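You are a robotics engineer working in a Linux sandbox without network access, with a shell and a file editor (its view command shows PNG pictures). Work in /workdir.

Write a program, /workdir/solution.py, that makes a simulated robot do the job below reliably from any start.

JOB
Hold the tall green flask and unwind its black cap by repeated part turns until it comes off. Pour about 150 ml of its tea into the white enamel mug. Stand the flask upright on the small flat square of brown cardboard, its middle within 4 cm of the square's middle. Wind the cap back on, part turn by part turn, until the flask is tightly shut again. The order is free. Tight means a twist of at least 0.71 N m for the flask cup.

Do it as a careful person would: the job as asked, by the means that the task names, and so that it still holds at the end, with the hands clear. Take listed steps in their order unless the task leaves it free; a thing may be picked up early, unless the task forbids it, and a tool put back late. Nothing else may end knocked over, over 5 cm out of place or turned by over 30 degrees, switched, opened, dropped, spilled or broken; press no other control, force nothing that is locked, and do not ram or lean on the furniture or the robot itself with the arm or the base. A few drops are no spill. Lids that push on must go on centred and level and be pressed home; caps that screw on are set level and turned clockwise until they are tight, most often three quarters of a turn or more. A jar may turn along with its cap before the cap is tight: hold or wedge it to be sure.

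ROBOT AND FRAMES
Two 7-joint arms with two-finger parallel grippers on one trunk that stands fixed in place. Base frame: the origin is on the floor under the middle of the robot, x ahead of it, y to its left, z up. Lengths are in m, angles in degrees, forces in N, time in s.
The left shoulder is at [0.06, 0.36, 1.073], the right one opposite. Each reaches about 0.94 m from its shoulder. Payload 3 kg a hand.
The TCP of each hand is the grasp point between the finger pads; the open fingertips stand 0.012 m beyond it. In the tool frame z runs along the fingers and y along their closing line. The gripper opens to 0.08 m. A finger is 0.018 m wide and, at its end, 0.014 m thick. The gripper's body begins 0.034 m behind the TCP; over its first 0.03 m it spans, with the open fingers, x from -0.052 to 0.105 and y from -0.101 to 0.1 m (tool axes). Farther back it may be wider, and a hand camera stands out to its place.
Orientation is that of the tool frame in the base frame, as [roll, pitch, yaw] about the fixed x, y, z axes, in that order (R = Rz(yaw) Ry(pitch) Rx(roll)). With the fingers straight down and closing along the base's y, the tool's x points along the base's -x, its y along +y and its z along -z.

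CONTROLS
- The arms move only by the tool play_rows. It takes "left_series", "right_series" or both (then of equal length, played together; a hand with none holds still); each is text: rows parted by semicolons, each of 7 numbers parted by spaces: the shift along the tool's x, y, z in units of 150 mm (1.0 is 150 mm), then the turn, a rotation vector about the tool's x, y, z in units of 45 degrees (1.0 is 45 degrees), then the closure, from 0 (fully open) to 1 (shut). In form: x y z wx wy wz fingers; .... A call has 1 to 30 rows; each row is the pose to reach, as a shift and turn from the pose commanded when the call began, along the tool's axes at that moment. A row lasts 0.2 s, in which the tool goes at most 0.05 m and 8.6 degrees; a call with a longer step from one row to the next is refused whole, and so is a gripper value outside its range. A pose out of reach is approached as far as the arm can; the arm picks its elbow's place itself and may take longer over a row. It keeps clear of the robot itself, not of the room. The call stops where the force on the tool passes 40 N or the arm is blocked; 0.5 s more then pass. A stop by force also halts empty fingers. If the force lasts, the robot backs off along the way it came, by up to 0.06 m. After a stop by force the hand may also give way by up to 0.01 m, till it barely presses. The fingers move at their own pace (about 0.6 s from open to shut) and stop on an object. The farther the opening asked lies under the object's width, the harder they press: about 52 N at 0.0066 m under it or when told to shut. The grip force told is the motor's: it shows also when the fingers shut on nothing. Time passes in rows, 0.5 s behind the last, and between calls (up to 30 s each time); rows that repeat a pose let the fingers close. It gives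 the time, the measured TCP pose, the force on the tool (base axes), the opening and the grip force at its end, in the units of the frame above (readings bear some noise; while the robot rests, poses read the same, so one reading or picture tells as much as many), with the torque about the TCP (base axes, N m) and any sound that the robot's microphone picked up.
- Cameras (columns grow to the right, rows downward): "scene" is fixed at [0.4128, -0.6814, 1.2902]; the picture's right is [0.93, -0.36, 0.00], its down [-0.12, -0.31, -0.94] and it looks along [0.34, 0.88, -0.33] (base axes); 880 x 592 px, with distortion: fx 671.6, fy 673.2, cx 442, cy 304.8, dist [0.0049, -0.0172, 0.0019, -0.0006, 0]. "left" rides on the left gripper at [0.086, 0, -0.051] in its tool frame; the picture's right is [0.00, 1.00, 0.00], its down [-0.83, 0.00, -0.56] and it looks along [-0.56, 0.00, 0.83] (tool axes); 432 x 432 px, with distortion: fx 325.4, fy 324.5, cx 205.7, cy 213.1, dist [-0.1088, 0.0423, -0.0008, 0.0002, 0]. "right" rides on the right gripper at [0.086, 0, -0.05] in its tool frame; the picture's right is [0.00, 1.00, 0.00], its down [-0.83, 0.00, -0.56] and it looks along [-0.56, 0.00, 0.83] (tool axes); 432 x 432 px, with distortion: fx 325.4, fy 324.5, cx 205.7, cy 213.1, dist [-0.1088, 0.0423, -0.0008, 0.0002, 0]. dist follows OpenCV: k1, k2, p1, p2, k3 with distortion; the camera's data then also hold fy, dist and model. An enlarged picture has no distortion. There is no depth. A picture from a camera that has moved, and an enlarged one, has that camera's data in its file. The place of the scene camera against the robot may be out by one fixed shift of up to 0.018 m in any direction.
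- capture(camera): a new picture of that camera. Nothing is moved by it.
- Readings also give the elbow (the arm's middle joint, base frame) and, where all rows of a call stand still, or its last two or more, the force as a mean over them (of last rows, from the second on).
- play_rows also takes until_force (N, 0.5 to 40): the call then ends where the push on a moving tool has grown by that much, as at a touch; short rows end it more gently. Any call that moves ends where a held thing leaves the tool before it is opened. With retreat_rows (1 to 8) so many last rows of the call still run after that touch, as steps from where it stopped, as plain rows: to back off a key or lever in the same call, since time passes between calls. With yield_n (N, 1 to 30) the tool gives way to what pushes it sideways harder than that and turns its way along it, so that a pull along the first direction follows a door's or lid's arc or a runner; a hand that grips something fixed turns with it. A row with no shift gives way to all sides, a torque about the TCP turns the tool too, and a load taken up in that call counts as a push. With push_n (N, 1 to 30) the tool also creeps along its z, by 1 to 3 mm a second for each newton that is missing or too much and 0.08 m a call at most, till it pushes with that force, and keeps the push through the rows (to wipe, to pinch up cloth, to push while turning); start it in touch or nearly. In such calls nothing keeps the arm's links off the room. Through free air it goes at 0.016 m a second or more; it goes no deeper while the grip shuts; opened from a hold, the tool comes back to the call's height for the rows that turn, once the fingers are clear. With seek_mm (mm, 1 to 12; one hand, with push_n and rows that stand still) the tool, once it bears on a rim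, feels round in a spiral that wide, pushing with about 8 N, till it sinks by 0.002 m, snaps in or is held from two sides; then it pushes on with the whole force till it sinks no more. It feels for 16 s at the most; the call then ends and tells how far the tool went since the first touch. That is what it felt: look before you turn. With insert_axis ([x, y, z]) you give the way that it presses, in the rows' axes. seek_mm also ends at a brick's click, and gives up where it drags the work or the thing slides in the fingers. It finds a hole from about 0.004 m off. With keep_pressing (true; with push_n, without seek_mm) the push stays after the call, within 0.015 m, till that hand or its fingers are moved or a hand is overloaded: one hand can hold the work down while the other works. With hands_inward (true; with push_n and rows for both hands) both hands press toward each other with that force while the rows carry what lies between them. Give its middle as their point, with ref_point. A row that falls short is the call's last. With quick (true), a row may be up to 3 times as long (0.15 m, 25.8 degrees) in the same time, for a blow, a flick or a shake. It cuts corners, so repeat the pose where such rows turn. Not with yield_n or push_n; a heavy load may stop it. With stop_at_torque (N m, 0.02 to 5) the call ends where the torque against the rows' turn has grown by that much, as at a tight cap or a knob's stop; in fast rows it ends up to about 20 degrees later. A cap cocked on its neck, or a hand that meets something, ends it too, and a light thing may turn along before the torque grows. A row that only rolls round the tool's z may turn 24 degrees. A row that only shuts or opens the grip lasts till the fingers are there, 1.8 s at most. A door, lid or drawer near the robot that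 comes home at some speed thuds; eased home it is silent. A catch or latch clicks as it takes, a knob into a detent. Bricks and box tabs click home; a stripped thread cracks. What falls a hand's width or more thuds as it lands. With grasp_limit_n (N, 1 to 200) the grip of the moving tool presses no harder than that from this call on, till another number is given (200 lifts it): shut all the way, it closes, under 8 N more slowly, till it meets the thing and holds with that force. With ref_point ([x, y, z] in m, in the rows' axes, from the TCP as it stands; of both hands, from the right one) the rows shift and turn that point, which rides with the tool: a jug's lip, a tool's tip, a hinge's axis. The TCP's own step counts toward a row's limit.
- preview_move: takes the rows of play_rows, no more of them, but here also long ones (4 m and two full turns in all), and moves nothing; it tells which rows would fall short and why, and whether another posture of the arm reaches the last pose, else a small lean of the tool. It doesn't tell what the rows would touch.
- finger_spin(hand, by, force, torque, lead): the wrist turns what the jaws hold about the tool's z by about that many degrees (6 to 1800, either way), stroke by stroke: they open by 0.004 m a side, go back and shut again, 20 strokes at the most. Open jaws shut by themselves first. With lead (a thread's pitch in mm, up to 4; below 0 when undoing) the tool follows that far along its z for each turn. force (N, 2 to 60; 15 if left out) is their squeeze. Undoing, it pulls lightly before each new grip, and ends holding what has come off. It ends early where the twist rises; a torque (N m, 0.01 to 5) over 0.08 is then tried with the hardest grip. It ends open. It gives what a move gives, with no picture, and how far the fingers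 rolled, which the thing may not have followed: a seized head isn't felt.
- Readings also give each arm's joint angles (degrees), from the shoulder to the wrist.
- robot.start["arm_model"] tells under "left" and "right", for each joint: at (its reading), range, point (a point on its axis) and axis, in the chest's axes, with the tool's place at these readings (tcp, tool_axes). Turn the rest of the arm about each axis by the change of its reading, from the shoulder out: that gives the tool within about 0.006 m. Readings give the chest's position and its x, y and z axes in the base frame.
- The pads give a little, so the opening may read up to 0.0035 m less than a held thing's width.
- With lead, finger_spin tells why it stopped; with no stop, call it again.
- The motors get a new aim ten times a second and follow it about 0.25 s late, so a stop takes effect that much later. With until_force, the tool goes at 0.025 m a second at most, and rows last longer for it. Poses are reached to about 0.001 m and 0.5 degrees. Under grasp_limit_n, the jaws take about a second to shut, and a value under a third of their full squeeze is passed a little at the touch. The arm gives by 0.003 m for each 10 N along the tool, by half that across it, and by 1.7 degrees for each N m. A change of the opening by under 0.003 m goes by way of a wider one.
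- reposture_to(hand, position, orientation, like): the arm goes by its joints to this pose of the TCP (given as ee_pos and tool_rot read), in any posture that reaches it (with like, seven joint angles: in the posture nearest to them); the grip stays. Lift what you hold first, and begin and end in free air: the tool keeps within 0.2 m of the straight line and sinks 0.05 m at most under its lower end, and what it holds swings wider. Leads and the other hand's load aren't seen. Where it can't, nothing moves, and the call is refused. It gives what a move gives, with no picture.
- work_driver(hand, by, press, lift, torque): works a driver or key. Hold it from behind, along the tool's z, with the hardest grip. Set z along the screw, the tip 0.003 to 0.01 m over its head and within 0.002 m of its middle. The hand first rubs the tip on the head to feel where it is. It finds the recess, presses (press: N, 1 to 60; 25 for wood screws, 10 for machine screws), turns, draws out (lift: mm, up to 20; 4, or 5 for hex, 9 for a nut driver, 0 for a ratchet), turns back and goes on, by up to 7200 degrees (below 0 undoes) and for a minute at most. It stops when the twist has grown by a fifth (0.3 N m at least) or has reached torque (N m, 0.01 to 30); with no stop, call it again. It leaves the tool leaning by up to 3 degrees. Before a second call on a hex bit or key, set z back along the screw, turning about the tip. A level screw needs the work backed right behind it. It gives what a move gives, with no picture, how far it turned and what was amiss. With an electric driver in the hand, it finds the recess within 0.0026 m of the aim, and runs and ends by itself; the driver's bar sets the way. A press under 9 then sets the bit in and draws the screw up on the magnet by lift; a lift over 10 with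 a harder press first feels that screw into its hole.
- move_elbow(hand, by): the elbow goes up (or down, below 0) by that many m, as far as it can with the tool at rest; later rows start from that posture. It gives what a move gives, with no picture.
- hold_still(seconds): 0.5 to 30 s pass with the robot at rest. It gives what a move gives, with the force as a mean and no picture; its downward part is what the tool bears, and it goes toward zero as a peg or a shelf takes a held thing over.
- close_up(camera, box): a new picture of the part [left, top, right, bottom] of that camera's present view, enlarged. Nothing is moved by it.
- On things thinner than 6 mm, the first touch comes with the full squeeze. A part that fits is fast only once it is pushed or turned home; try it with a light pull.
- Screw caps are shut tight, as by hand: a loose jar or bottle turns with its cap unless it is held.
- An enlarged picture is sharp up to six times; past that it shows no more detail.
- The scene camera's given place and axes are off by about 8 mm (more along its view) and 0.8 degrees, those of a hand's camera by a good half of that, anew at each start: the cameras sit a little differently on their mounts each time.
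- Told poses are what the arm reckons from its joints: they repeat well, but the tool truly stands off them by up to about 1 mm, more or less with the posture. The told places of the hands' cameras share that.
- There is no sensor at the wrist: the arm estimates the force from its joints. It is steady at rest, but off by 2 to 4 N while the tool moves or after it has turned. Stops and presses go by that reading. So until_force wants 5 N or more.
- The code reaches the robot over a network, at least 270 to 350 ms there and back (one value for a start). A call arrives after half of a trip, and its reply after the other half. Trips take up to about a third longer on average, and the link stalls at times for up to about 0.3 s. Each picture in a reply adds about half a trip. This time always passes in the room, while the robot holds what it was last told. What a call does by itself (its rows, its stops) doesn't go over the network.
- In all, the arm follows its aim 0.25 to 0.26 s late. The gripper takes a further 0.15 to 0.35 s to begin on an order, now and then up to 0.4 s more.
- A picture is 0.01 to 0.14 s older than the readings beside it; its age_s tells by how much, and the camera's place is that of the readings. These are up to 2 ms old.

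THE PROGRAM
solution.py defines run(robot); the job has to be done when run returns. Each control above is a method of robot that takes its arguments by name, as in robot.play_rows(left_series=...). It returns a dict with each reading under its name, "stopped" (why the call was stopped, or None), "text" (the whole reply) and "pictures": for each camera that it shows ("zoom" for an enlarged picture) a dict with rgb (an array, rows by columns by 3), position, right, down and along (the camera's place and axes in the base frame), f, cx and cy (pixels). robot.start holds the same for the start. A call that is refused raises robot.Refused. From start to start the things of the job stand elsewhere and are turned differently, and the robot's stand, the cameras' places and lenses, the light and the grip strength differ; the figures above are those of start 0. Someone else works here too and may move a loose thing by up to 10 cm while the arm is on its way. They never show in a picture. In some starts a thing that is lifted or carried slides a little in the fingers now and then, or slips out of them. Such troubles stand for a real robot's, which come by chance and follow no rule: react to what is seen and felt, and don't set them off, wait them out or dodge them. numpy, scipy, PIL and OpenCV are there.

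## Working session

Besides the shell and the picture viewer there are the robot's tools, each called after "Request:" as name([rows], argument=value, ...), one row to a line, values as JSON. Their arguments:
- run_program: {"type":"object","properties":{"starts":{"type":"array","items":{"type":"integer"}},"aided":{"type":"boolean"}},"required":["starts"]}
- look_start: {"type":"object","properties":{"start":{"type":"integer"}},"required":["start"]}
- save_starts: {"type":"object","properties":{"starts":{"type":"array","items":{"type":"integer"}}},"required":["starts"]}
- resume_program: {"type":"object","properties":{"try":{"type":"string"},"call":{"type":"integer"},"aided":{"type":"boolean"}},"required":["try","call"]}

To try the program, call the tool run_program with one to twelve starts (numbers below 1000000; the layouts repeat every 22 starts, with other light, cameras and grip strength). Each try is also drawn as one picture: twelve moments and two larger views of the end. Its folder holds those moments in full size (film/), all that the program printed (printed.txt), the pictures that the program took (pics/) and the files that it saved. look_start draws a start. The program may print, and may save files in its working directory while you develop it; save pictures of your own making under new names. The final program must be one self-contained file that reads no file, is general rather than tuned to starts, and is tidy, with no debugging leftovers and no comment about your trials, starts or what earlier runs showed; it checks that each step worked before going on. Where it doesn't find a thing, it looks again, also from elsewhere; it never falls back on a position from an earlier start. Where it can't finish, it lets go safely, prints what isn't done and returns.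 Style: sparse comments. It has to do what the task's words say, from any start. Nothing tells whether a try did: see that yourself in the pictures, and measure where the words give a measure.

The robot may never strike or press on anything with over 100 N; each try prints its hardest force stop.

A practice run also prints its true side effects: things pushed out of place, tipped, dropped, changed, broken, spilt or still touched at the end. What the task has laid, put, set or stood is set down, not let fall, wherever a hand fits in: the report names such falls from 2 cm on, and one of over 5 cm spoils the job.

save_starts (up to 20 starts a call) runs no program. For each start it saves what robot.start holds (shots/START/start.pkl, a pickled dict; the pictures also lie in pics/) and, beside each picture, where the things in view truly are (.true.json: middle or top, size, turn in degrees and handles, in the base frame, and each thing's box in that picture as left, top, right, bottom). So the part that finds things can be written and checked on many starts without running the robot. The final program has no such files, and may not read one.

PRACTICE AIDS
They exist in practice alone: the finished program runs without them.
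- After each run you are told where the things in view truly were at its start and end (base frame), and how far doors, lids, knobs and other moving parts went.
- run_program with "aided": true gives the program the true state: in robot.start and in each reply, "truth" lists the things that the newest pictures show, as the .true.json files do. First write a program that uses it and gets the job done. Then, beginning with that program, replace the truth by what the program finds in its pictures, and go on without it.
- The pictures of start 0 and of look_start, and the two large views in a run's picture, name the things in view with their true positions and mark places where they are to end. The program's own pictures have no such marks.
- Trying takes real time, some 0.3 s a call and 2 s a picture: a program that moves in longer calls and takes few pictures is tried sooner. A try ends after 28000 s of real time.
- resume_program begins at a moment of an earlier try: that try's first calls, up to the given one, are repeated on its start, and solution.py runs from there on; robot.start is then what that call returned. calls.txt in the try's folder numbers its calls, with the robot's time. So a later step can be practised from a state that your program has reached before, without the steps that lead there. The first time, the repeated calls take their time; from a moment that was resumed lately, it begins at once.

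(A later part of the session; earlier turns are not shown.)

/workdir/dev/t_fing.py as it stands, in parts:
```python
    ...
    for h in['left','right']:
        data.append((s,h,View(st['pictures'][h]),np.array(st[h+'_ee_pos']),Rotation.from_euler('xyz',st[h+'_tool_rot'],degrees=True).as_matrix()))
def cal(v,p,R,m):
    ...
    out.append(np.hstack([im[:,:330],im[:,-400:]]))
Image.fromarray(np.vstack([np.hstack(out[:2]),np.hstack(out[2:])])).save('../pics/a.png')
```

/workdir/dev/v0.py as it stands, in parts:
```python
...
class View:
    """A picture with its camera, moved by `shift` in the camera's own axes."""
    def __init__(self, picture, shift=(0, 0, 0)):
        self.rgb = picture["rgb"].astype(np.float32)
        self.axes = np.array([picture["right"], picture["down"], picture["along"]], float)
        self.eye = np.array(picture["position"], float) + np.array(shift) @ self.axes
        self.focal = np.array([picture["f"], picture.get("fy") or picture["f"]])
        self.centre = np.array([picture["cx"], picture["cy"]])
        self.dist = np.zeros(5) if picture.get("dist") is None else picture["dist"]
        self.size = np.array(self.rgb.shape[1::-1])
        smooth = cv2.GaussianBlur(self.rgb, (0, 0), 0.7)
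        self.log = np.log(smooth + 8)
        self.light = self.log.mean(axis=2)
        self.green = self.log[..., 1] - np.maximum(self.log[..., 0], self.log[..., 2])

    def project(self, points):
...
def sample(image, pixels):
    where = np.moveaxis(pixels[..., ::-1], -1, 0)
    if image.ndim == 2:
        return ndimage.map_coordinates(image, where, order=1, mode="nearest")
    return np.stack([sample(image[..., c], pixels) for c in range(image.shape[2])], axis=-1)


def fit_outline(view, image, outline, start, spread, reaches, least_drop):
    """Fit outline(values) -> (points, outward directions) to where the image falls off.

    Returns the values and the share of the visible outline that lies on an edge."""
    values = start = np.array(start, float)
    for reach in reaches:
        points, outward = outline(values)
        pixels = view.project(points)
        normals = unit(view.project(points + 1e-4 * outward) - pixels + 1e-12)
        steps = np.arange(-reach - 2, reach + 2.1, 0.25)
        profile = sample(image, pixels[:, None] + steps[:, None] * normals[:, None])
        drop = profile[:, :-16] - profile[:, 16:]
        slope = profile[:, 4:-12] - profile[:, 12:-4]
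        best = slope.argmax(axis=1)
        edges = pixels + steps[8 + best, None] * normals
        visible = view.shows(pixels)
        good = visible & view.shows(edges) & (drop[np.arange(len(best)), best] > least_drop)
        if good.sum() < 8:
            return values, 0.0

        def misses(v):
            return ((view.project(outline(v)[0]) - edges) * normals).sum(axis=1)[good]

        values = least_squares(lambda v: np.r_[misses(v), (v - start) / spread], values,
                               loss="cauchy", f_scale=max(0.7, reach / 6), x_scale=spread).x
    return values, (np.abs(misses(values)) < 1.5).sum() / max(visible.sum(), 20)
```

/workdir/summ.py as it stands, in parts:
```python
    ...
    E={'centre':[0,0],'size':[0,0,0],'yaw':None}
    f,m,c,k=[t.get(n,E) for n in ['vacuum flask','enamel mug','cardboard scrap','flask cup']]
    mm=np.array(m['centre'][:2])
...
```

View /workdir/pics/a.png

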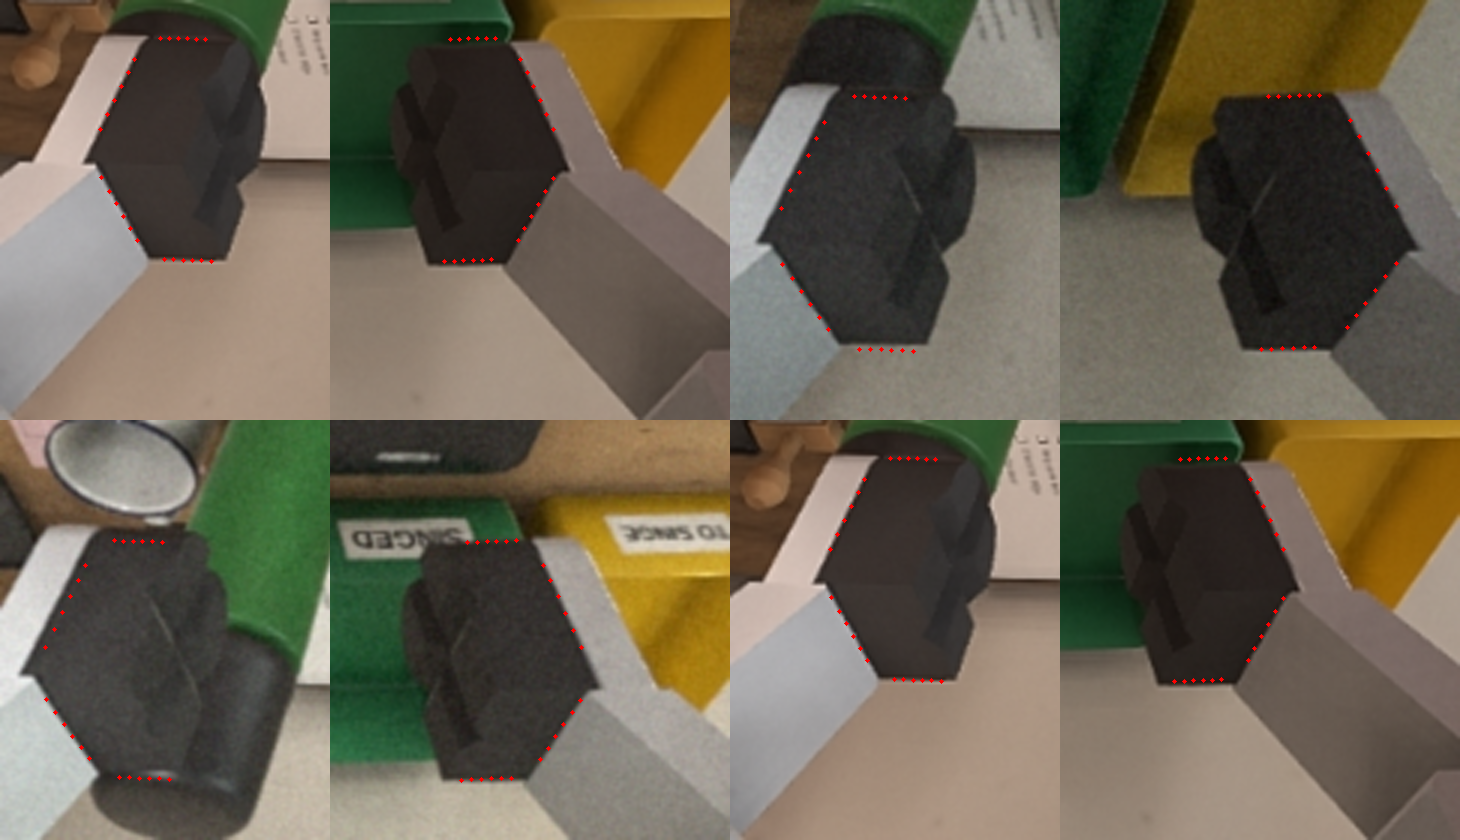

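```bash
cd /workdir/dev && cat > ld.py <<'E'
import pickle,json,numpy as np
from scipy.spatial.transform import Rotation
np.set_printoptions(precision=2,suppress=True,linewidth=200)
def load(s):
    st=pickle.load(open(f'/workdir/shots/{s}/start.pkl','rb'));t={}
    for c in ['scene','left','right']:
        for th in json.load(open(f'/workdir/shots/{s}/pics/000_{c}.true.json'))['things']: t[th['name']]=th
    return st,t
def tool(st,h): return np.array(st[h+'_ee_pos']),Rotation.from_euler('xyz',st[h+'_tool_rot'],degrees=True).as_matrix()
E
cat > t_feat.py <<'E'
from v0 import *
from ld import *
from PIL import Image
rows=[]
for s,h in [(0,'right'),(1,'left'),(4,'right'),(6,'right'),(9,'left'),(11,'right'),(17,'left'),(18,'right'),(20,'right'),(8,'scene')]:
    st,t=load(s);v=View(st['pictures'][h]);c=t['cardboard scrap']['centre']
    g=np.arange(-0.18,0.18,0.002);P=np.stack([*np.meshgrid(c[0]+g,c[1]+g,indexing='ij'),np.full((180,180),0.803)],-1)
    u=v.project(P);L=sample(v.log,u)
    a=L[...,0]-L[...,1];b=L[...,1]-L[...,2]
    print(s,'card',np.median(a[80:100,80:100]).round(2),np.median(b[80:100,80:100]).round(2),'wood',np.median(a[b>np.percentile(b,75)]).round(2),np.percentile(b,87).round(2))
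    f=lambda x:np.repeat(np.clip(x*255/0.7,0,255)[...,None],3,-1)
    rows.append(np.vstack([sample(v.rgb,u),f(a),f(b),f(b-a+0.35)]))
Image.fromarray(np.hstack(rows).astype(np.uint8)).save('../pics/a.png')
E
python3 t_feat.py
```

```text
0 card 0.35 0.29 wood 0.33 0.38
1 card 0.27 0.23 wood 0.25 0.31
4 card 0.3 0.27 wood 0.29 0.35
6 card 0.26 0.25 wood 0.23 0.33
9 card 0.29 0.29 wood 0.28 0.38
11 card 0.38 0.35 wood 0.36 0.44
17 card 0.33 0.29 wood 0.31 0.36
18 card 0.29 0.26 wood 0.28 0.35
20 card 0.3 0.27 wood 0.29 0.36
8 card 0.29 0.29 wood 0.29 0.38
```

View /workdir/pics/a.png

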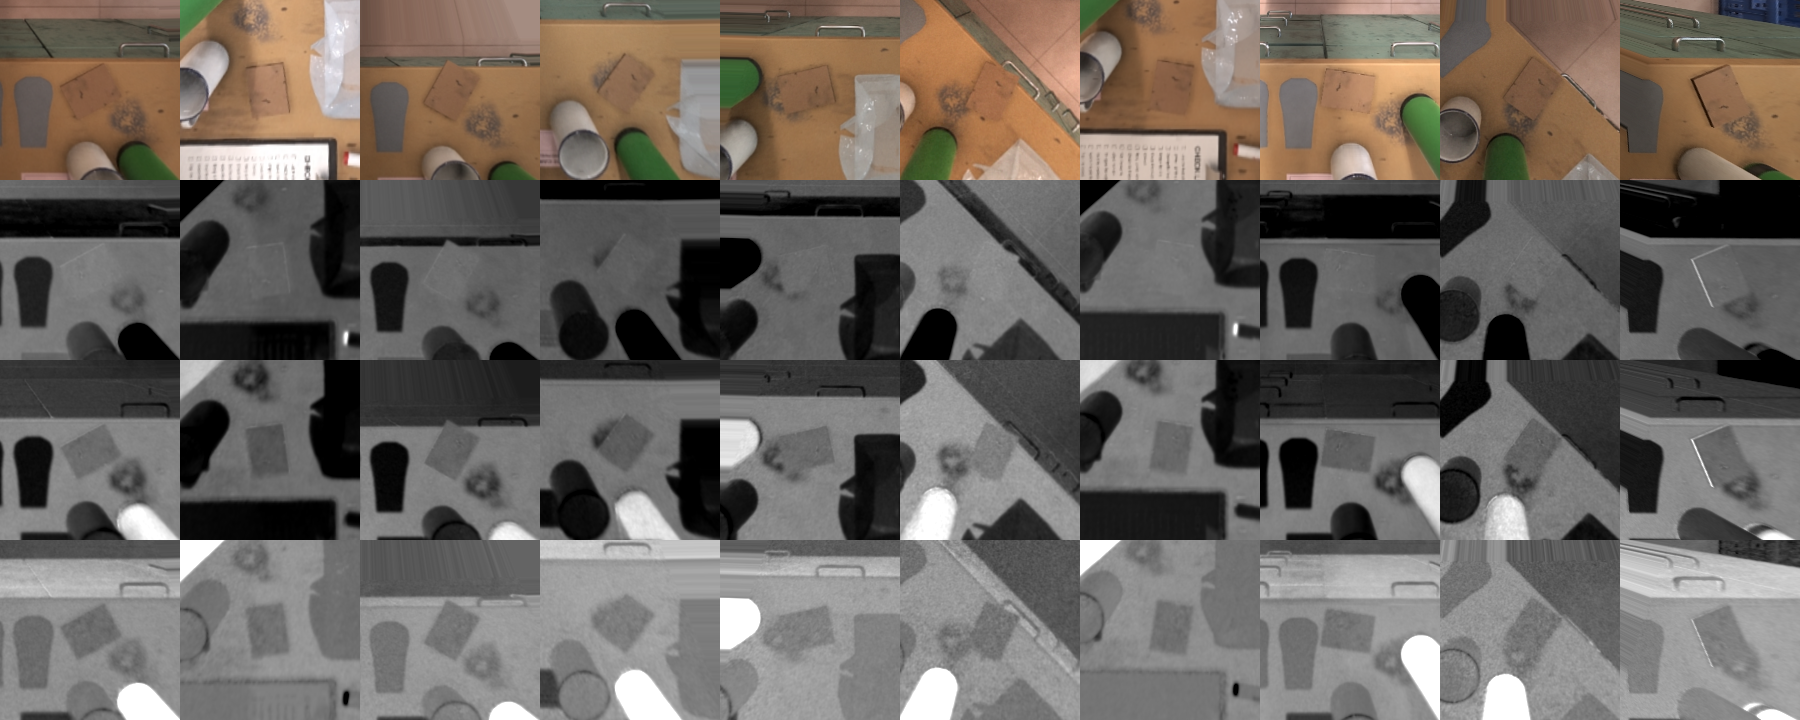

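```bash
cd /workdir/dev && cat > vision.py <<'E'
"""Uncap the flask, pour a measure of tea, cap it again and stand it on the cardboard.

The right hand holds the flask from the side. The left hand works the cap from above,
and its camera watches the level in the mug.
"""
import cv2
import numpy as np
from scipy import ndimage
from scipy.optimize import least_squares
from scipy.spatial.transform import Rotation

BENCH_Z = 0.800
BODY_RADIUS, BODY_HEIGHT = 0.037, 0.195
NECK_RADIUS, FLASK_HEIGHT = 0.027, 0.253
CAP_RADIUS, CAP_BOTTOM, CAP_TOP = 0.0365, 0.199, 0.265
RIM_RADIUS, RIM_HEIGHT = 0.0412, 0.0785
MUG_BORE, MUG_DEPTH = 0.0395, 0.0755
CARD_SIZE, CARD_THICKNESS = (0.100, 0.075), 0.004

CELL = 0.002
UP = np.array([0.0, 0.0, 1.0])


def norm(v):
    return np.linalg.norm(v, axis=-1)


def unit(v):
    return v / norm(v)[..., None]


def level(degrees):
    """The horizontal unit vector of a bearing."""
    a = np.radians(degrees)
    return np.stack([np.cos(a), np.sin(a), 0 * a], axis=-1)


def bearing(v):
    return np.degrees(np.arctan2(v[1], v[0]))


def apart(a, b):
    return norm(np.asarray(a)[..., :2] - np.asarray(b)[..., :2])


def turn(axis, degrees):
    return Rotation.from_rotvec(np.asarray(axis, float) * degrees, degrees=True).as_matrix()


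# ---------------------------------------------------------------- pictures

class View:
    """A picture and its camera, corrected by `mount` (shift, then turn, in camera axes)."""

    def __init__(self, picture, mount=np.zeros(6)):
        axes = np.array([picture["right"], picture["down"], picture["along"]], float)
        self.eye = np.array(picture["position"], float) + mount[:3] @ axes
        self.axes = turn(mount[3:], 1).T @ axes
        self.focal = np.array([picture["f"], picture.get("fy") or picture["f"]])
        self.centre = np.array([picture["cx"], picture["cy"]])
        self.dist = np.zeros(5) if picture.get("dist") is None else picture["dist"]
        self.size = np.array(picture["rgb"].shape[1::-1])
        self.rgb = cv2.GaussianBlur(picture["rgb"].astype(np.float32), (0, 0), 0.7)
        self.log = np.log(self.rgb + 8)
        self.light = self.log.mean(axis=2)
        self.green = self.log[..., 1] - np.maximum(self.log[..., 0], self.log[..., 2])

    def project(self, points):
        local = (np.asarray(points) - self.eye) @ self.axes.T
        depth = np.maximum(local[..., 2], 1e-3)
        x, y = (np.clip(local[..., i] / depth, -1.5, 1.5) for i in (0, 1))
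        k1, k2, p1, p2, k3 = self.dist
        r2 = x * x + y * y
        gain = 1 + r2 * (k1 + r2 * (k2 + r2 * k3))
        bent = np.stack([x * gain + 2 * p1 * x * y + p2 * (r2 + 2 * x * x),
                         y * gain + 2 * p2 * x * y + p1 * (r2 + 2 * y * y)], axis=-1)
        return bent * self.focal + self.centre

    def shows(self, pixels):
        return ((pixels >= 1) & (pixels <= self.size - 2)).all(axis=-1)


def sample(image, pixels):
    if image.ndim == 3:
        return np.stack([sample(image[..., c], pixels) for c in range(3)], axis=-1)
    where = np.moveaxis(pixels[..., ::-1], -1, 0)
    return ndimage.map_coordinates(image, where, order=1, mode="nearest")


def grid(middle, half, z, cell=CELL):
    steps = np.arange(-round(half / cell), round(half / cell) + 1) * cell
    x, y = np.meshgrid(middle[0] + steps, middle[1] + steps, indexing="ij")
    return np.stack([x, y, np.full_like(x, z)], axis=-1)


def peak(points, score):
    at = np.unravel_index(score.argmax(), score.shape)
    return points[at].copy(), score[at]


def mean_under(image, mask):
    kernel = (mask / mask.sum()).astype(np.float32)
    return cv2.filter2D(image.astype(np.float32), -1, kernel, borderType=cv2.BORDER_CONSTANT)


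def fit_outline(view, image, outline, start, spread, reaches, least_drop):
    """Fit outline(values) -> (points, outward directions) to where the image falls off.

    Returns the values and the share of the visible outline that lies on such an edge.
    """
    values = start = np.array(start, float)
    spread = np.broadcast_to(spread, start.shape).astype(float)
    for reach in reaches:
        points, outward = outline(values)
        pixels = view.project(points)
        normals = unit(view.project(points + 1e-4 * outward) - pixels + 1e-12)
        steps = np.arange(-reach - 2, reach + 2.1, 0.25)
        profile = sample(image, pixels[:, None] + steps[:, None] * normals[:, None])
        drop = profile[:, :-16] - profile[:, 16:]
        best = (drop + profile[:, 4:-12] - profile[:, 12:-4]).argmax(axis=1)
        edges = pixels + steps[8 + best, None] * normals
        visible = view.shows(pixels)
        good = visible & view.shows(edges) & (drop[np.arange(len(best)), best] > least_drop)
        if good.sum() < 8:
            return values, 0.0

        def misses(v):
            return ((view.project(outline(v)[0]) - edges) * normals).sum(axis=1)[good]

        values = least_squares(lambda v: np.r_[misses(v), (v - start) / spread], values,
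                               loss="cauchy", f_scale=max(0.8, reach / 5), x_scale=spread,
                               max_nfev=25).x
    return values, (np.abs(misses(values)) < 2).sum() / max(visible.sum(), len(visible) / 2)


def calibrate_mount(picture, tcp, axes):
    """How a hand camera sits on its mount, from the outline of the open finger pads."""
    view = View(picture)
    points, outward = [], []
    for s in (-1, 1):
        corners = np.array([[8.75, 41.5 * s, 9.9], [8.75, 49.8 * s, 9.9], [8.75, 49.8 * s, -4.55],
                            [-10.4, 49.65 * s, -4.55], [-10.4, 41 * s, -4.55]]) / 1000
        for a, b, n in zip(corners, corners[1:], ([0, 0, 1], [0, s, 0.8], [-0.8, s, 0], [-1, 0, 0])):
            points += list(np.linspace(a, b, 10)[2:-2])
            outward += [n] * 6
    local = (np.array(points) @ axes.T + tcp - view.eye) @ view.axes.T
    outward = unit(np.array(outward, float)) @ axes.T

    def outline(mount):
        return view.eye + (local - mount[:3]) @ turn(mount[3:], 1) @ view.axes, outward

    steps = np.arange(-0.012, 0.0121, 0.001)
    shifts = np.stack(np.meshgrid(steps, steps, 1.5 * steps), axis=-1).reshape(-1, 3)
    shifted = view.eye + (local[::2] - shifts[:, None]) @ view.axes
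    outside, inside = (sample(view.light, view.project(shifted + d * outward[::2]))
                       for d in (0.001, -0.001))
    shift, _ = peak(shifts, np.clip(outside - inside, -0.4, 0.4).mean(axis=1))
    return fit_outline(view, -view.light, outline, np.r_[shift, 0, 0, 0],
                       [0.02, 0.02, 0.02, 0.25, 0.25, 1.0], (4, 2), 0.15)


def silhouette(view, foot, axis, heights, radii):
    """Both side lines of a round thing as the camera sees them: points, outward directions."""
    toward = view.eye - foot
    toward = toward - (toward @ axis)[..., None] * axis
    distance = norm(toward)[..., None, None]
    toward = unit(toward)[..., None, :]
    heights, radii = (np.tile(v, 2)[:, None] for v in np.broadcast_arrays(heights, radii))
    side = np.repeat([1, -1], len(heights) // 2)[:, None]
    cos = np.minimum(radii / distance, 0.99)
    outward = cos * toward + side * np.sqrt(1 - cos ** 2) * np.cross(axis, toward)
    return foot[..., None, :] + heights * axis + radii * outward, outward


def spot_flask(views, middle, half, cell):
    """The foot of the upright flask to about a cell, or None."""
    feet = grid(middle, half, BENCH_Z, cell)
    heights = np.linspace(0.03, 0.18, 6)
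    total = 0
    for view in views:
        green = np.clip((view.green - 0.1) / 0.15, 0, 1)
        points, outward = silhouette(view, feet, UP, heights, BODY_RADIUS)
        inside, outside = (view.project(points + d * outward) for d in (-0.012, 0.012))
        cap = view.project(feet + (CAP_TOP - 0.01) * UP)
        score = view.shows(inside) * (1.3 * sample(green, inside) - 0.3 - sample(green, outside))
        total = total + score.mean(axis=-1) - 0.5 * view.shows(cap) * sample(green, cap)
    foot, score = peak(feet, ndimage.gaussian_filter(total, 0.005 / cell))
    return foot if score > 0.45 else None


def fit_flask(view, foot):
    """The foot of the upright flask from its two side lines, or None."""
    def outline(v):
        return silhouette(view, np.r_[v, BENCH_Z], UP, np.linspace(0.04, 0.18, 24), BODY_RADIUS)

    reach = round(0.012 * view.focal[0] / norm(foot + 0.12 * UP - view.eye))
    xy, share = fit_outline(view, view.green, outline, foot[:2], 0.03, (reach, 5, 3), 0.08)
    return np.r_[xy, BENCH_Z] if share > 0.62 else None


def spot_mug(views, middle, half):
    """The middle of the mug's rim, a thin dark ring with white inside, or None."""
    points = grid(middle, half, BENCH_Z + RIM_HEIGHT)
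    radius = norm(grid((0, 0), 0.054, 0))
    found = []
    for view in views:
        pixels = view.project(points)
        log, seen = sample(view.log, pixels), view.shows(pixels)
        ridge = cv2.morphologyEx(log[..., 0], cv2.MORPH_BLACKHAT, np.ones((5, 5), np.uint8))
        ridge = seen * np.clip(ridge / 0.25, 0, 1)
        white = seen * (np.ptp(log, axis=-1) < 0.4) * (log.mean(axis=-1) > np.log(60))
        ring = mean_under(ridge, abs(radius - RIM_RADIUS) < 0.002)
        beside = mean_under(ridge, abs(abs(radius - RIM_RADIUS) - 0.008) < 0.002)
        found.append(peak(points, (ring - beside) * mean_under(white, abs(radius - 0.034) < 0.003)))
    rim, score = max(found, key=lambda f: f[1])
    DEBUG['mug'] = [round(float(f[1]), 2) for f in found]
    return rim if score > 0.25 else None


def bench_maps(views, points):
    """How much each point of the bench top looks like bare wood, and like cardboard."""
    wood = card = np.zeros(points.shape[:2])
    for view in views:
        pixels = view.project(points)
        log = cv2.GaussianBlur(sample(view.log, pixels), (0, 0), 1.0)
        red, yellow = log[..., 0] - log[..., 1], log[..., 1] - log[..., 2]
        warm = view.shows(pixels) & (red > 0.12) & (yellow > 0.15) & (yellow < 0.7)
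        orange = warm & (yellow - red > -0.02)
        if orange.sum() < 500:
            continue
        tint = yellow - red - np.median((yellow - red)[orange])
        full = warm * np.clip(2.5 - abs(red - np.median(red[orange]) - 0.01) / 0.03, 0, 1)
        wood = np.maximum(wood, full * np.clip(3 - abs(tint) / 0.02, 0, 1))
        card = np.maximum(card, full * np.clip(3 - abs(tint + 0.105) / 0.02, 0, 1))
    return wood, card


def spot_card(views, middle, half):
    """The middle of the cardboard and the share of it that is seen."""
    points = grid(middle, half, BENCH_Z + CARD_THICKNESS)
    wood, card = bench_maps(views, points)
    offsets = grid((0, 0), 0.08, 0)
    found = []
    for angle in range(0, 180, 10):
        beyond = (abs(offsets @ turn(UP, angle))[..., :2] - np.array(CARD_SIZE) / 2).max(axis=-1)
        border = (beyond > 0.004) & (beyond < 0.014)
        found.append(peak(points, mean_under(card - wood, beyond < 0) - mean_under(card, border)))
    return max(found, key=lambda f: f[1])


DEBUG = {}
E
cat > t_det.py <<'E'
from vision import *
from ld import *
import time,sys
M=[]
for s in range(40):
    st,t=load(s);t0=time.time()
    cal={h:calibrate_mount(st['pictures'][h],*tool(st,h)) for h in('left','right')}
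    M+=[c[0] for c in cal.values()]
    V=[View(st['pictures'][h],cal[h][0]) for h in cal];S=View(st['pictures']['scene'])
    t1=time.time();f=spot_flask(V+[S],(0.65,-0.15),0.7,0.01);t2=time.time()
    m=spot_mug(V,f,0.4);t3=time.time();c,cs=spot_card(V,f,0.45);t4=time.time()
    e=lambda p,n:None if p is None else ((p[:2]-t[n]['centre'][:2])*1000).round()
    print(s,[round(float(c_[1]),2) for c_ in cal.values()],'F',e(f,'vacuum flask'),*[e(fit_flask(v,f),'vacuum flask') for v in V],'M',e(m,'enamel mug'),DEBUG['mug'],'C',e(c,'cardboard scrap'),round(cs,2),np.diff([t0,t1,t2,t3,t4]) if s==0 else '')
print(np.mean(M,0)*[1e3,1e3,1e3,1,1,1],np.std(M,0)*[1e3,1e3,1e3,1,1,1])
E
python3 t_det.py
```

```text
0 [0.75, 1.0] F [-3. -2.] [-3. -4.] [11. 11.] M [213. 345.] [0.39, 0.34] C [-4.  0.] 0.84 [0.2  0.15 0.1  0.39]
1 [0.94, 1.0] F [-3.  4.] [-1. -1.] [2. 0.] M [-15.  -3.] [0.45, 0.28] C [-4. -2.] 0.86 
2 [0.92, 1.0] F [3. 6.] [1. 3.] [15.  8.] M [-11.  -3.] [0.24, 0.3] C [ 1. -1.] 0.84 
3 [0.92, 1.0] F [-4.  5.] [-2.  0.] [11.  8.] M [233. 357.] [0.33, 0.32] C [-1.  1.] 0.66 
4 [0.77, 1.0] F [ 5. -4.] [-2. -2.] [12. -3.] M [243. 345.] [0.35, 0.28] C [ 0. -5.] 0.9 
5 [1.0, 1.0] F [1. 2.] [-2. -4.] [3. 0.] M [-11.  -1.] [0.29, 0.41] C [ 0. -1.] 0.89 
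6 [0.9, 1.0] F [10. -5.] [ 7. -7.] None M [-23.  -3.] [0.36, 0.43] C [-7. -3.] 0.74 
7 [0.79, 1.0] F [5. 3.] [-1. -3.] [10.  9.] M [247. 353.] [0.31, 0.28] C [0. 0.] 0.74 
8 [0.92, 1.0] F [-4. -9.] [-1. -3.] [10.  8.] M [-11.  -3.] [0.29, 0.34] C [2. 1.] 0.68 
9 [0.88, 1.0] F [-3. -7.] None [4. 2.] M [-13.  -7.] [0.2, 0.29] C [-1. -6.] 0.83 
10 [1.0, 0.9] F [ 1. -8.] [ 3. -5.] [12.  0.] M [-7. -5.] [0.29, 0.32] C [ 4. -3.] 0.88 
11 [0.98, 1.0] F [3. 0.] None [ 4. -1.] M [-8.  9.] [0.13, 0.39] C [ 0. -1.] 0.77 
12 [1.0, 1.0] F [-9.  8.] [-2.  2.] [-6. -4.] M [-15.  -1.] [0.38, 0.39] C [-1.  0.] 0.88 
13 [1.0, 1.0] F [-2. -4.] [-1. -0.] [-0.  3.] M [-15.   1.] [0.33, 0.39] C [-4.  0.] 0.95 
14 [0.88, 0.88] F [-7. -6.] [-6.  3.] [11.  7.] M [-21.   5.] [0.42, 0.3] C [-2.  1.] 0.79 
15 [0.96, 1.0] F [-5.  3.] [1. 0.] [10.  9.] M [-13.  -1.] [0.3, 0.37] C [-3.  1.] 0.87 
16 [0.88, 0.94] F [-1.  0.] [ 4. -3.] [17.  7.] M [225. 353.] [0.38, 0.34] C [ 1. -4.] 0.69 
17 [0.98, 1.0] F [  9. -10.] [-4. -1.] [-1. -2.] M [-17.  -3.] [0.35, 0.34] C [-6. -5.] 0.82 
18 [0.9, 1.0] F [-6. -1.] [1. 3.] [2. 2.] M [-13.  -1.] [0.4, 0.44] C [ 0. -1.] 0.89 
19 [0.94, 1.0] F [-8.  5.] [-4. -0.] [-2. -0.] M [-17.  -3.] [0.36, 0.3] C [-7. -3.] 0.81 
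20 [0.94, 0.98] F [-4.  6.] None [-0.  0.] M [-9.  8.] [0.12, 0.39] C [ 2. -1.] 0.85 
21 [0.88, 0.92] F [-2.  8.] [ 4. -2.] [8. 6.] M [245. 357.] [0.28, 0.25] C [ 2. -1.] 0.78 
22 [0.94, 1.0] F [-13.  -2.] [ 1. -4.] [ 8. 15.] M [203. 343.] [0.42, 0.29] C [-4.  0.] 0.85 
23 [0.88, 1.0] F [-3.  4.] None [ 0. -0.] M [-11.  -1.] [0.22, 0.41] C [-2.  2.] 0.82 
24 [0.9, 0.9] F [-7. -4.] [ 1. -3.] [8. 3.] M [-13.  -5.] [0.36, 0.4] C [-1. -1.] 0.87 
25 [0.94, 1.0] F [-4.  5.] [ 2. -4.] [7. 6.] M [-15.  -1.] [0.33, 0.47] C [-1.  1.] 0.71 
26 [1.0, 0.88] F [5. 6.] [ 1. -2.] [9. 7.] M [215. 353.] [0.44, 0.38] C [-4.  1.] 0.88 
27 [1.0, 0.98] F [11.  2.] [ 1. -1.] [11.  8.] M [-13.  -1.] [0.37, 0.28] C [0. 3.] 0.8 
28 [1.0, 1.0] F [ 0. -5.] [13. -4.] [19.  7.] M [-13.  -3.] [0.29, 0.3] C [-1. -3.] 0.66 
29 [1.0, 0.98] F [5. 3.] [3. 0.] [7. 7.] M [-11.   1.] [0.31, 0.33] C [2. 2.] 0.86 
30 [1.0, 0.98] F [6. 1.] [-3.  0.] [5. 3.] M [-15.  -3.] [0.35, 0.39] C [-2. -1.] 0.84 
31 [0.93, 1.0] F [7. 3.] None [6. 6.] M [-9. -1.] [0.21, 0.27] C [ 3. -2.] 0.84 
32 [0.83, 1.0] F [-9.  2.] [ 3. -1.] [1. 5.] M [-13.   1.] [0.33, 0.41] C [0. 1.] 0.89 
33 [1.0, 1.0] F [13.  0.] None [3. 0.] M [-10.   9.] [0.13, 0.44] C [-2.  1.] 0.88 
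34 [1.0, 1.0] F [ 1. -2.] [-2.  1.] [8. 4.] M [-11.  -3.] [0.33, 0.35] C [1. 0.] 0.83 
35 [0.89, 1.0] F [-12.   6.] [-0. -1.] [4. 3.] M [-13.  -1.] [0.38, 0.5] C [-2.  0.] 0.87 
36 [1.0, 0.98] F [-7.  4.] [-2. -1.] [10.  6.] M [-11.  -3.] [0.37, 0.37] C [ 0. -1.] 0.81 
37 [0.94, 0.88] F [-15.   3.] [ 5. -0.] [3. 5.] M [-17.  -1.] [0.37, 0.38] C [-3.  3.] 0.85 
38 [1.0, 1.0] F [9. 0.] [ 5. -5.] [5. 7.] M [-15.  -1.] [0.24, 0.37] C [-1. -4.] 0.82 
39 [1.0, 1.0] F [-1.  0.] [  6. -11.] [-2. -2.] M [-13.  -1.] [0.22, 0.39] C [ 0. -3.] 0.82 
[-0.13  0.06  0.07  0.01  0.01 -0.04] [2.7  2.46 5.83 0.05 0.23 0.31]
```

```bash
cd /workdir/dev && cat >> ld.py <<'E'
from PIL import Image
def pic(path):
    path='/workdir/runs/'+path.replace('/','/pics/')
    d=json.load(open(path+'.json'));d['rgb']=np.array(Image.open(path+'.png').convert('RGB'));return d
E
python3 - <<'E'
s=open('vision.py').read()
s=s.replace('''        white = seen * (np.ptp(log, axis=-1) < 0.4) * (log.mean(axis=-1) > np.log(60))
''','''        white = seen * (np.ptp(log, axis=-1) < 0.33)
''').replace("mean_under(white, abs(radius - 0.034) < 0.003)","mean_under(white, radius < 0.036)").replace("abs(radius - RIM_RADIUS) < 0.002)\n        beside","abs(radius - RIM_RADIUS) < 0.0015)\n        beside")
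open('vision.py','w').write(s)
E
cat > t2.py <<'E'
from vision import *
from ld import *
for s in range(40):
    st,t=load(s)
    cal={h:calibrate_mount(st['pictures'][h],*tool(st,h)) for h in('left','right')}
    V=[View(st['pictures'][h],cal[h][0]) for h in cal]
    T=np.array(t['enamel mug']['centre'])-0.016*level(t['enamel mug']['yaw'])
    m=spot_mug(V,T,0.4);a=DEBUG['mug'];spot_mug(V,T+turn(UP,t['enamel mug']['yaw'])@[0.1,0.38,0],0.28);b=DEBUG['mug'];spot_mug(V,T+turn(UP,t['enamel mug']['yaw'])@[0.1,-0.38,0],0.28)
    print(s,None if m is None else((m-T)[:2]*1000).round(),a,max(b+DEBUG['mug']),end=' | ' if s%3<2 else '\n')
print()
st,t=load(1);cal={h:calibrate_mount(st['pictures'][h],*tool(st,h))[0] for h in('left','right')}
for n in['003_start1/003_right','003_start1/006_right']:
    v=View(pic(n),cal['right']);f=spot_flask([v],(0.65,-0.1),0.14,0.005);print(f,(fit_flask(v,f)-[0.633,-0.114,0.8])*1000)
v=View(pic('009_start1/074_zoom'),cal['left']);m=spot_mug([v],(0.8,-0.13),0.1);print(m*1000,DEBUG)
v2=View(pic('009_start1/103_zoom'),cal['left'])
d=level(np.arange(0,360,6.))
def ring(x):
    c=x[:3]+0.0412*d;tan=np.cross(UP,d);n=unit(np.cross(tan,c-v.eye))
    return np.vstack([c+x[3]*n,c-x[3]*n]),np.vstack([n,-n])
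blue=v.log[...,2]-v.log[...,0]
x,q=fit_outline(v,blue,ring,np.r_[m,0.002],0.01,(8,4,3),0.1);print(x*1000,q)
far=level(bearing(m-v.eye)+np.arange(-95,96,5.))
y,q=fit_outline(v2,-v2.light,lambda k:(x[:3]+k[0]*far-k[1]*UP,far),[0.039,0.04],0.01,(25,8,3),0.1);print('tea',y*1000,q)
far2=level(bearing(m-v.eye)+np.arange(-50,51,5.))
im=[w.rgb.astype(np.uint8).copy() for w in(v,v2)]
im=[cv2.resize((255*(i/255)**0.6).astype(np.uint8),None,fx=2,fy=2,interpolation=cv2.INTER_CUBIC) for i in im]
def dots(i,P,c):
    for a in v.project(P): cv2.circle(im[i],(int(round(a[0]*2+.5)),int(round(a[1]*2+.5))),1,c,-1)
dots(0,ring(x)[0],(255,0,0));dots(1,x[:3]+y[0]*far-y[1]*UP,(255,0,0))
for dep in(0.070,0.075,0.080): dots(0,x[:3]+0.0395*far2-dep*UP,(255,255,0))
for dep in(0.02,0.04,0.06,0.0785): dots(0,x[:3]-0.0415*far-dep*UP,(0,255,0))
Image.fromarray(np.hstack(im)).save('../pics/a.png')
E
python3 t2.py
```

```text
0 [-6. -4.] [0.38, 0.37] 0.19 | 1 [ 2. -4.] [0.47, 0.33] 0.22 | 2 [ 4. -2.] [0.23, 0.37] 0.23
3 [4. 2.] [0.22, 0.34] 0.22 | 4 [  8. -10.] [0.26, 0.32] 0.23 | 5 [ 4. -2.] [0.23, 0.45] 0.24
6 [-6. -2.] [0.21, 0.46] 0.21 | 7 [ 8. -2.] [0.21, 0.29] 0.2 | 8 [ 4. -4.] [0.27, 0.39] 0.26
9 [ 4. -6.] [0.25, 0.4] 0.25 | 10 [10. -6.] [0.19, 0.38] 0.19 | 11 [ 4. -2.] [0.13, 0.32] 0.19
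12 [ 2. -2.] [0.21, 0.45] 0.24 | 13 [2. 0.] [0.24, 0.43] 0.32 | 14 [-4.  4.] [0.49, 0.32] 0.26
15 [ 2. -2.] [0.22, 0.4] 0.22 | 16 [10. -4.] [0.23, 0.33] 0.23 | 17 [ 2. -4.] [0.42, 0.46] 0.24
18 [ 4. -2.] [0.21, 0.51] 0.2 | 19 [ 0. -4.] [0.45, 0.42] 0.3 | 20 [ 4. -2.] [0.09, 0.45] 0.18
21 [116. 158.] [0.23, 0.27] 0.27 | 22 [2. 0.] [0.26, 0.3] 0.23 | 23 [ 4. -2.] [0.33, 0.44] 0.25
24 [ 4. -4.] [0.27, 0.45] 0.24 | 25 [2. 0.] [0.23, 0.48] 0.23 | 26 [0. 0.] [0.22, 0.4] 0.22
27 [2. 0.] [0.47, 0.33] 0.25 | 28 [12. -4.] [0.3, 0.3] 0.23 | 29 [4. 2.] [0.22, 0.36] 0.2
30 [ 0. -4.] [0.2, 0.41] 0.22 | 31 [ 8. -2.] [0.22, 0.33] 0.22 | 32 [2. 0.] [0.21, 0.44] 0.22
33 [ 2. -2.] [0.11, 0.48] 0.17 | 34 [ 6. -2.] [0.2, 0.38] 0.2 | 35 [ 2. -2.] [0.23, 0.51] 0.23
36 [ 6. -2.] [0.21, 0.41] 0.21 | 37 [0. 0.] [0.23, 0.44] 0.23 | 38 [2. 0.] [0.23, 0.42] 0.23
39 [ 2. -2.] [0.27, 0.44] 0.29 | 
[ 0.62 -0.12  0.8 ] [-1.74 -0.95  0.  ]
[ 0.64 -0.1   0.8 ] [-1.85 -1.84  0.  ]
[ 798.  -136.   878.5] {'mug': [0.44]}
[ 798.22 -125.11  889.79    1.18] 0.9666666666666667
tea [37.05 41.67] 0.8205128205128205
```

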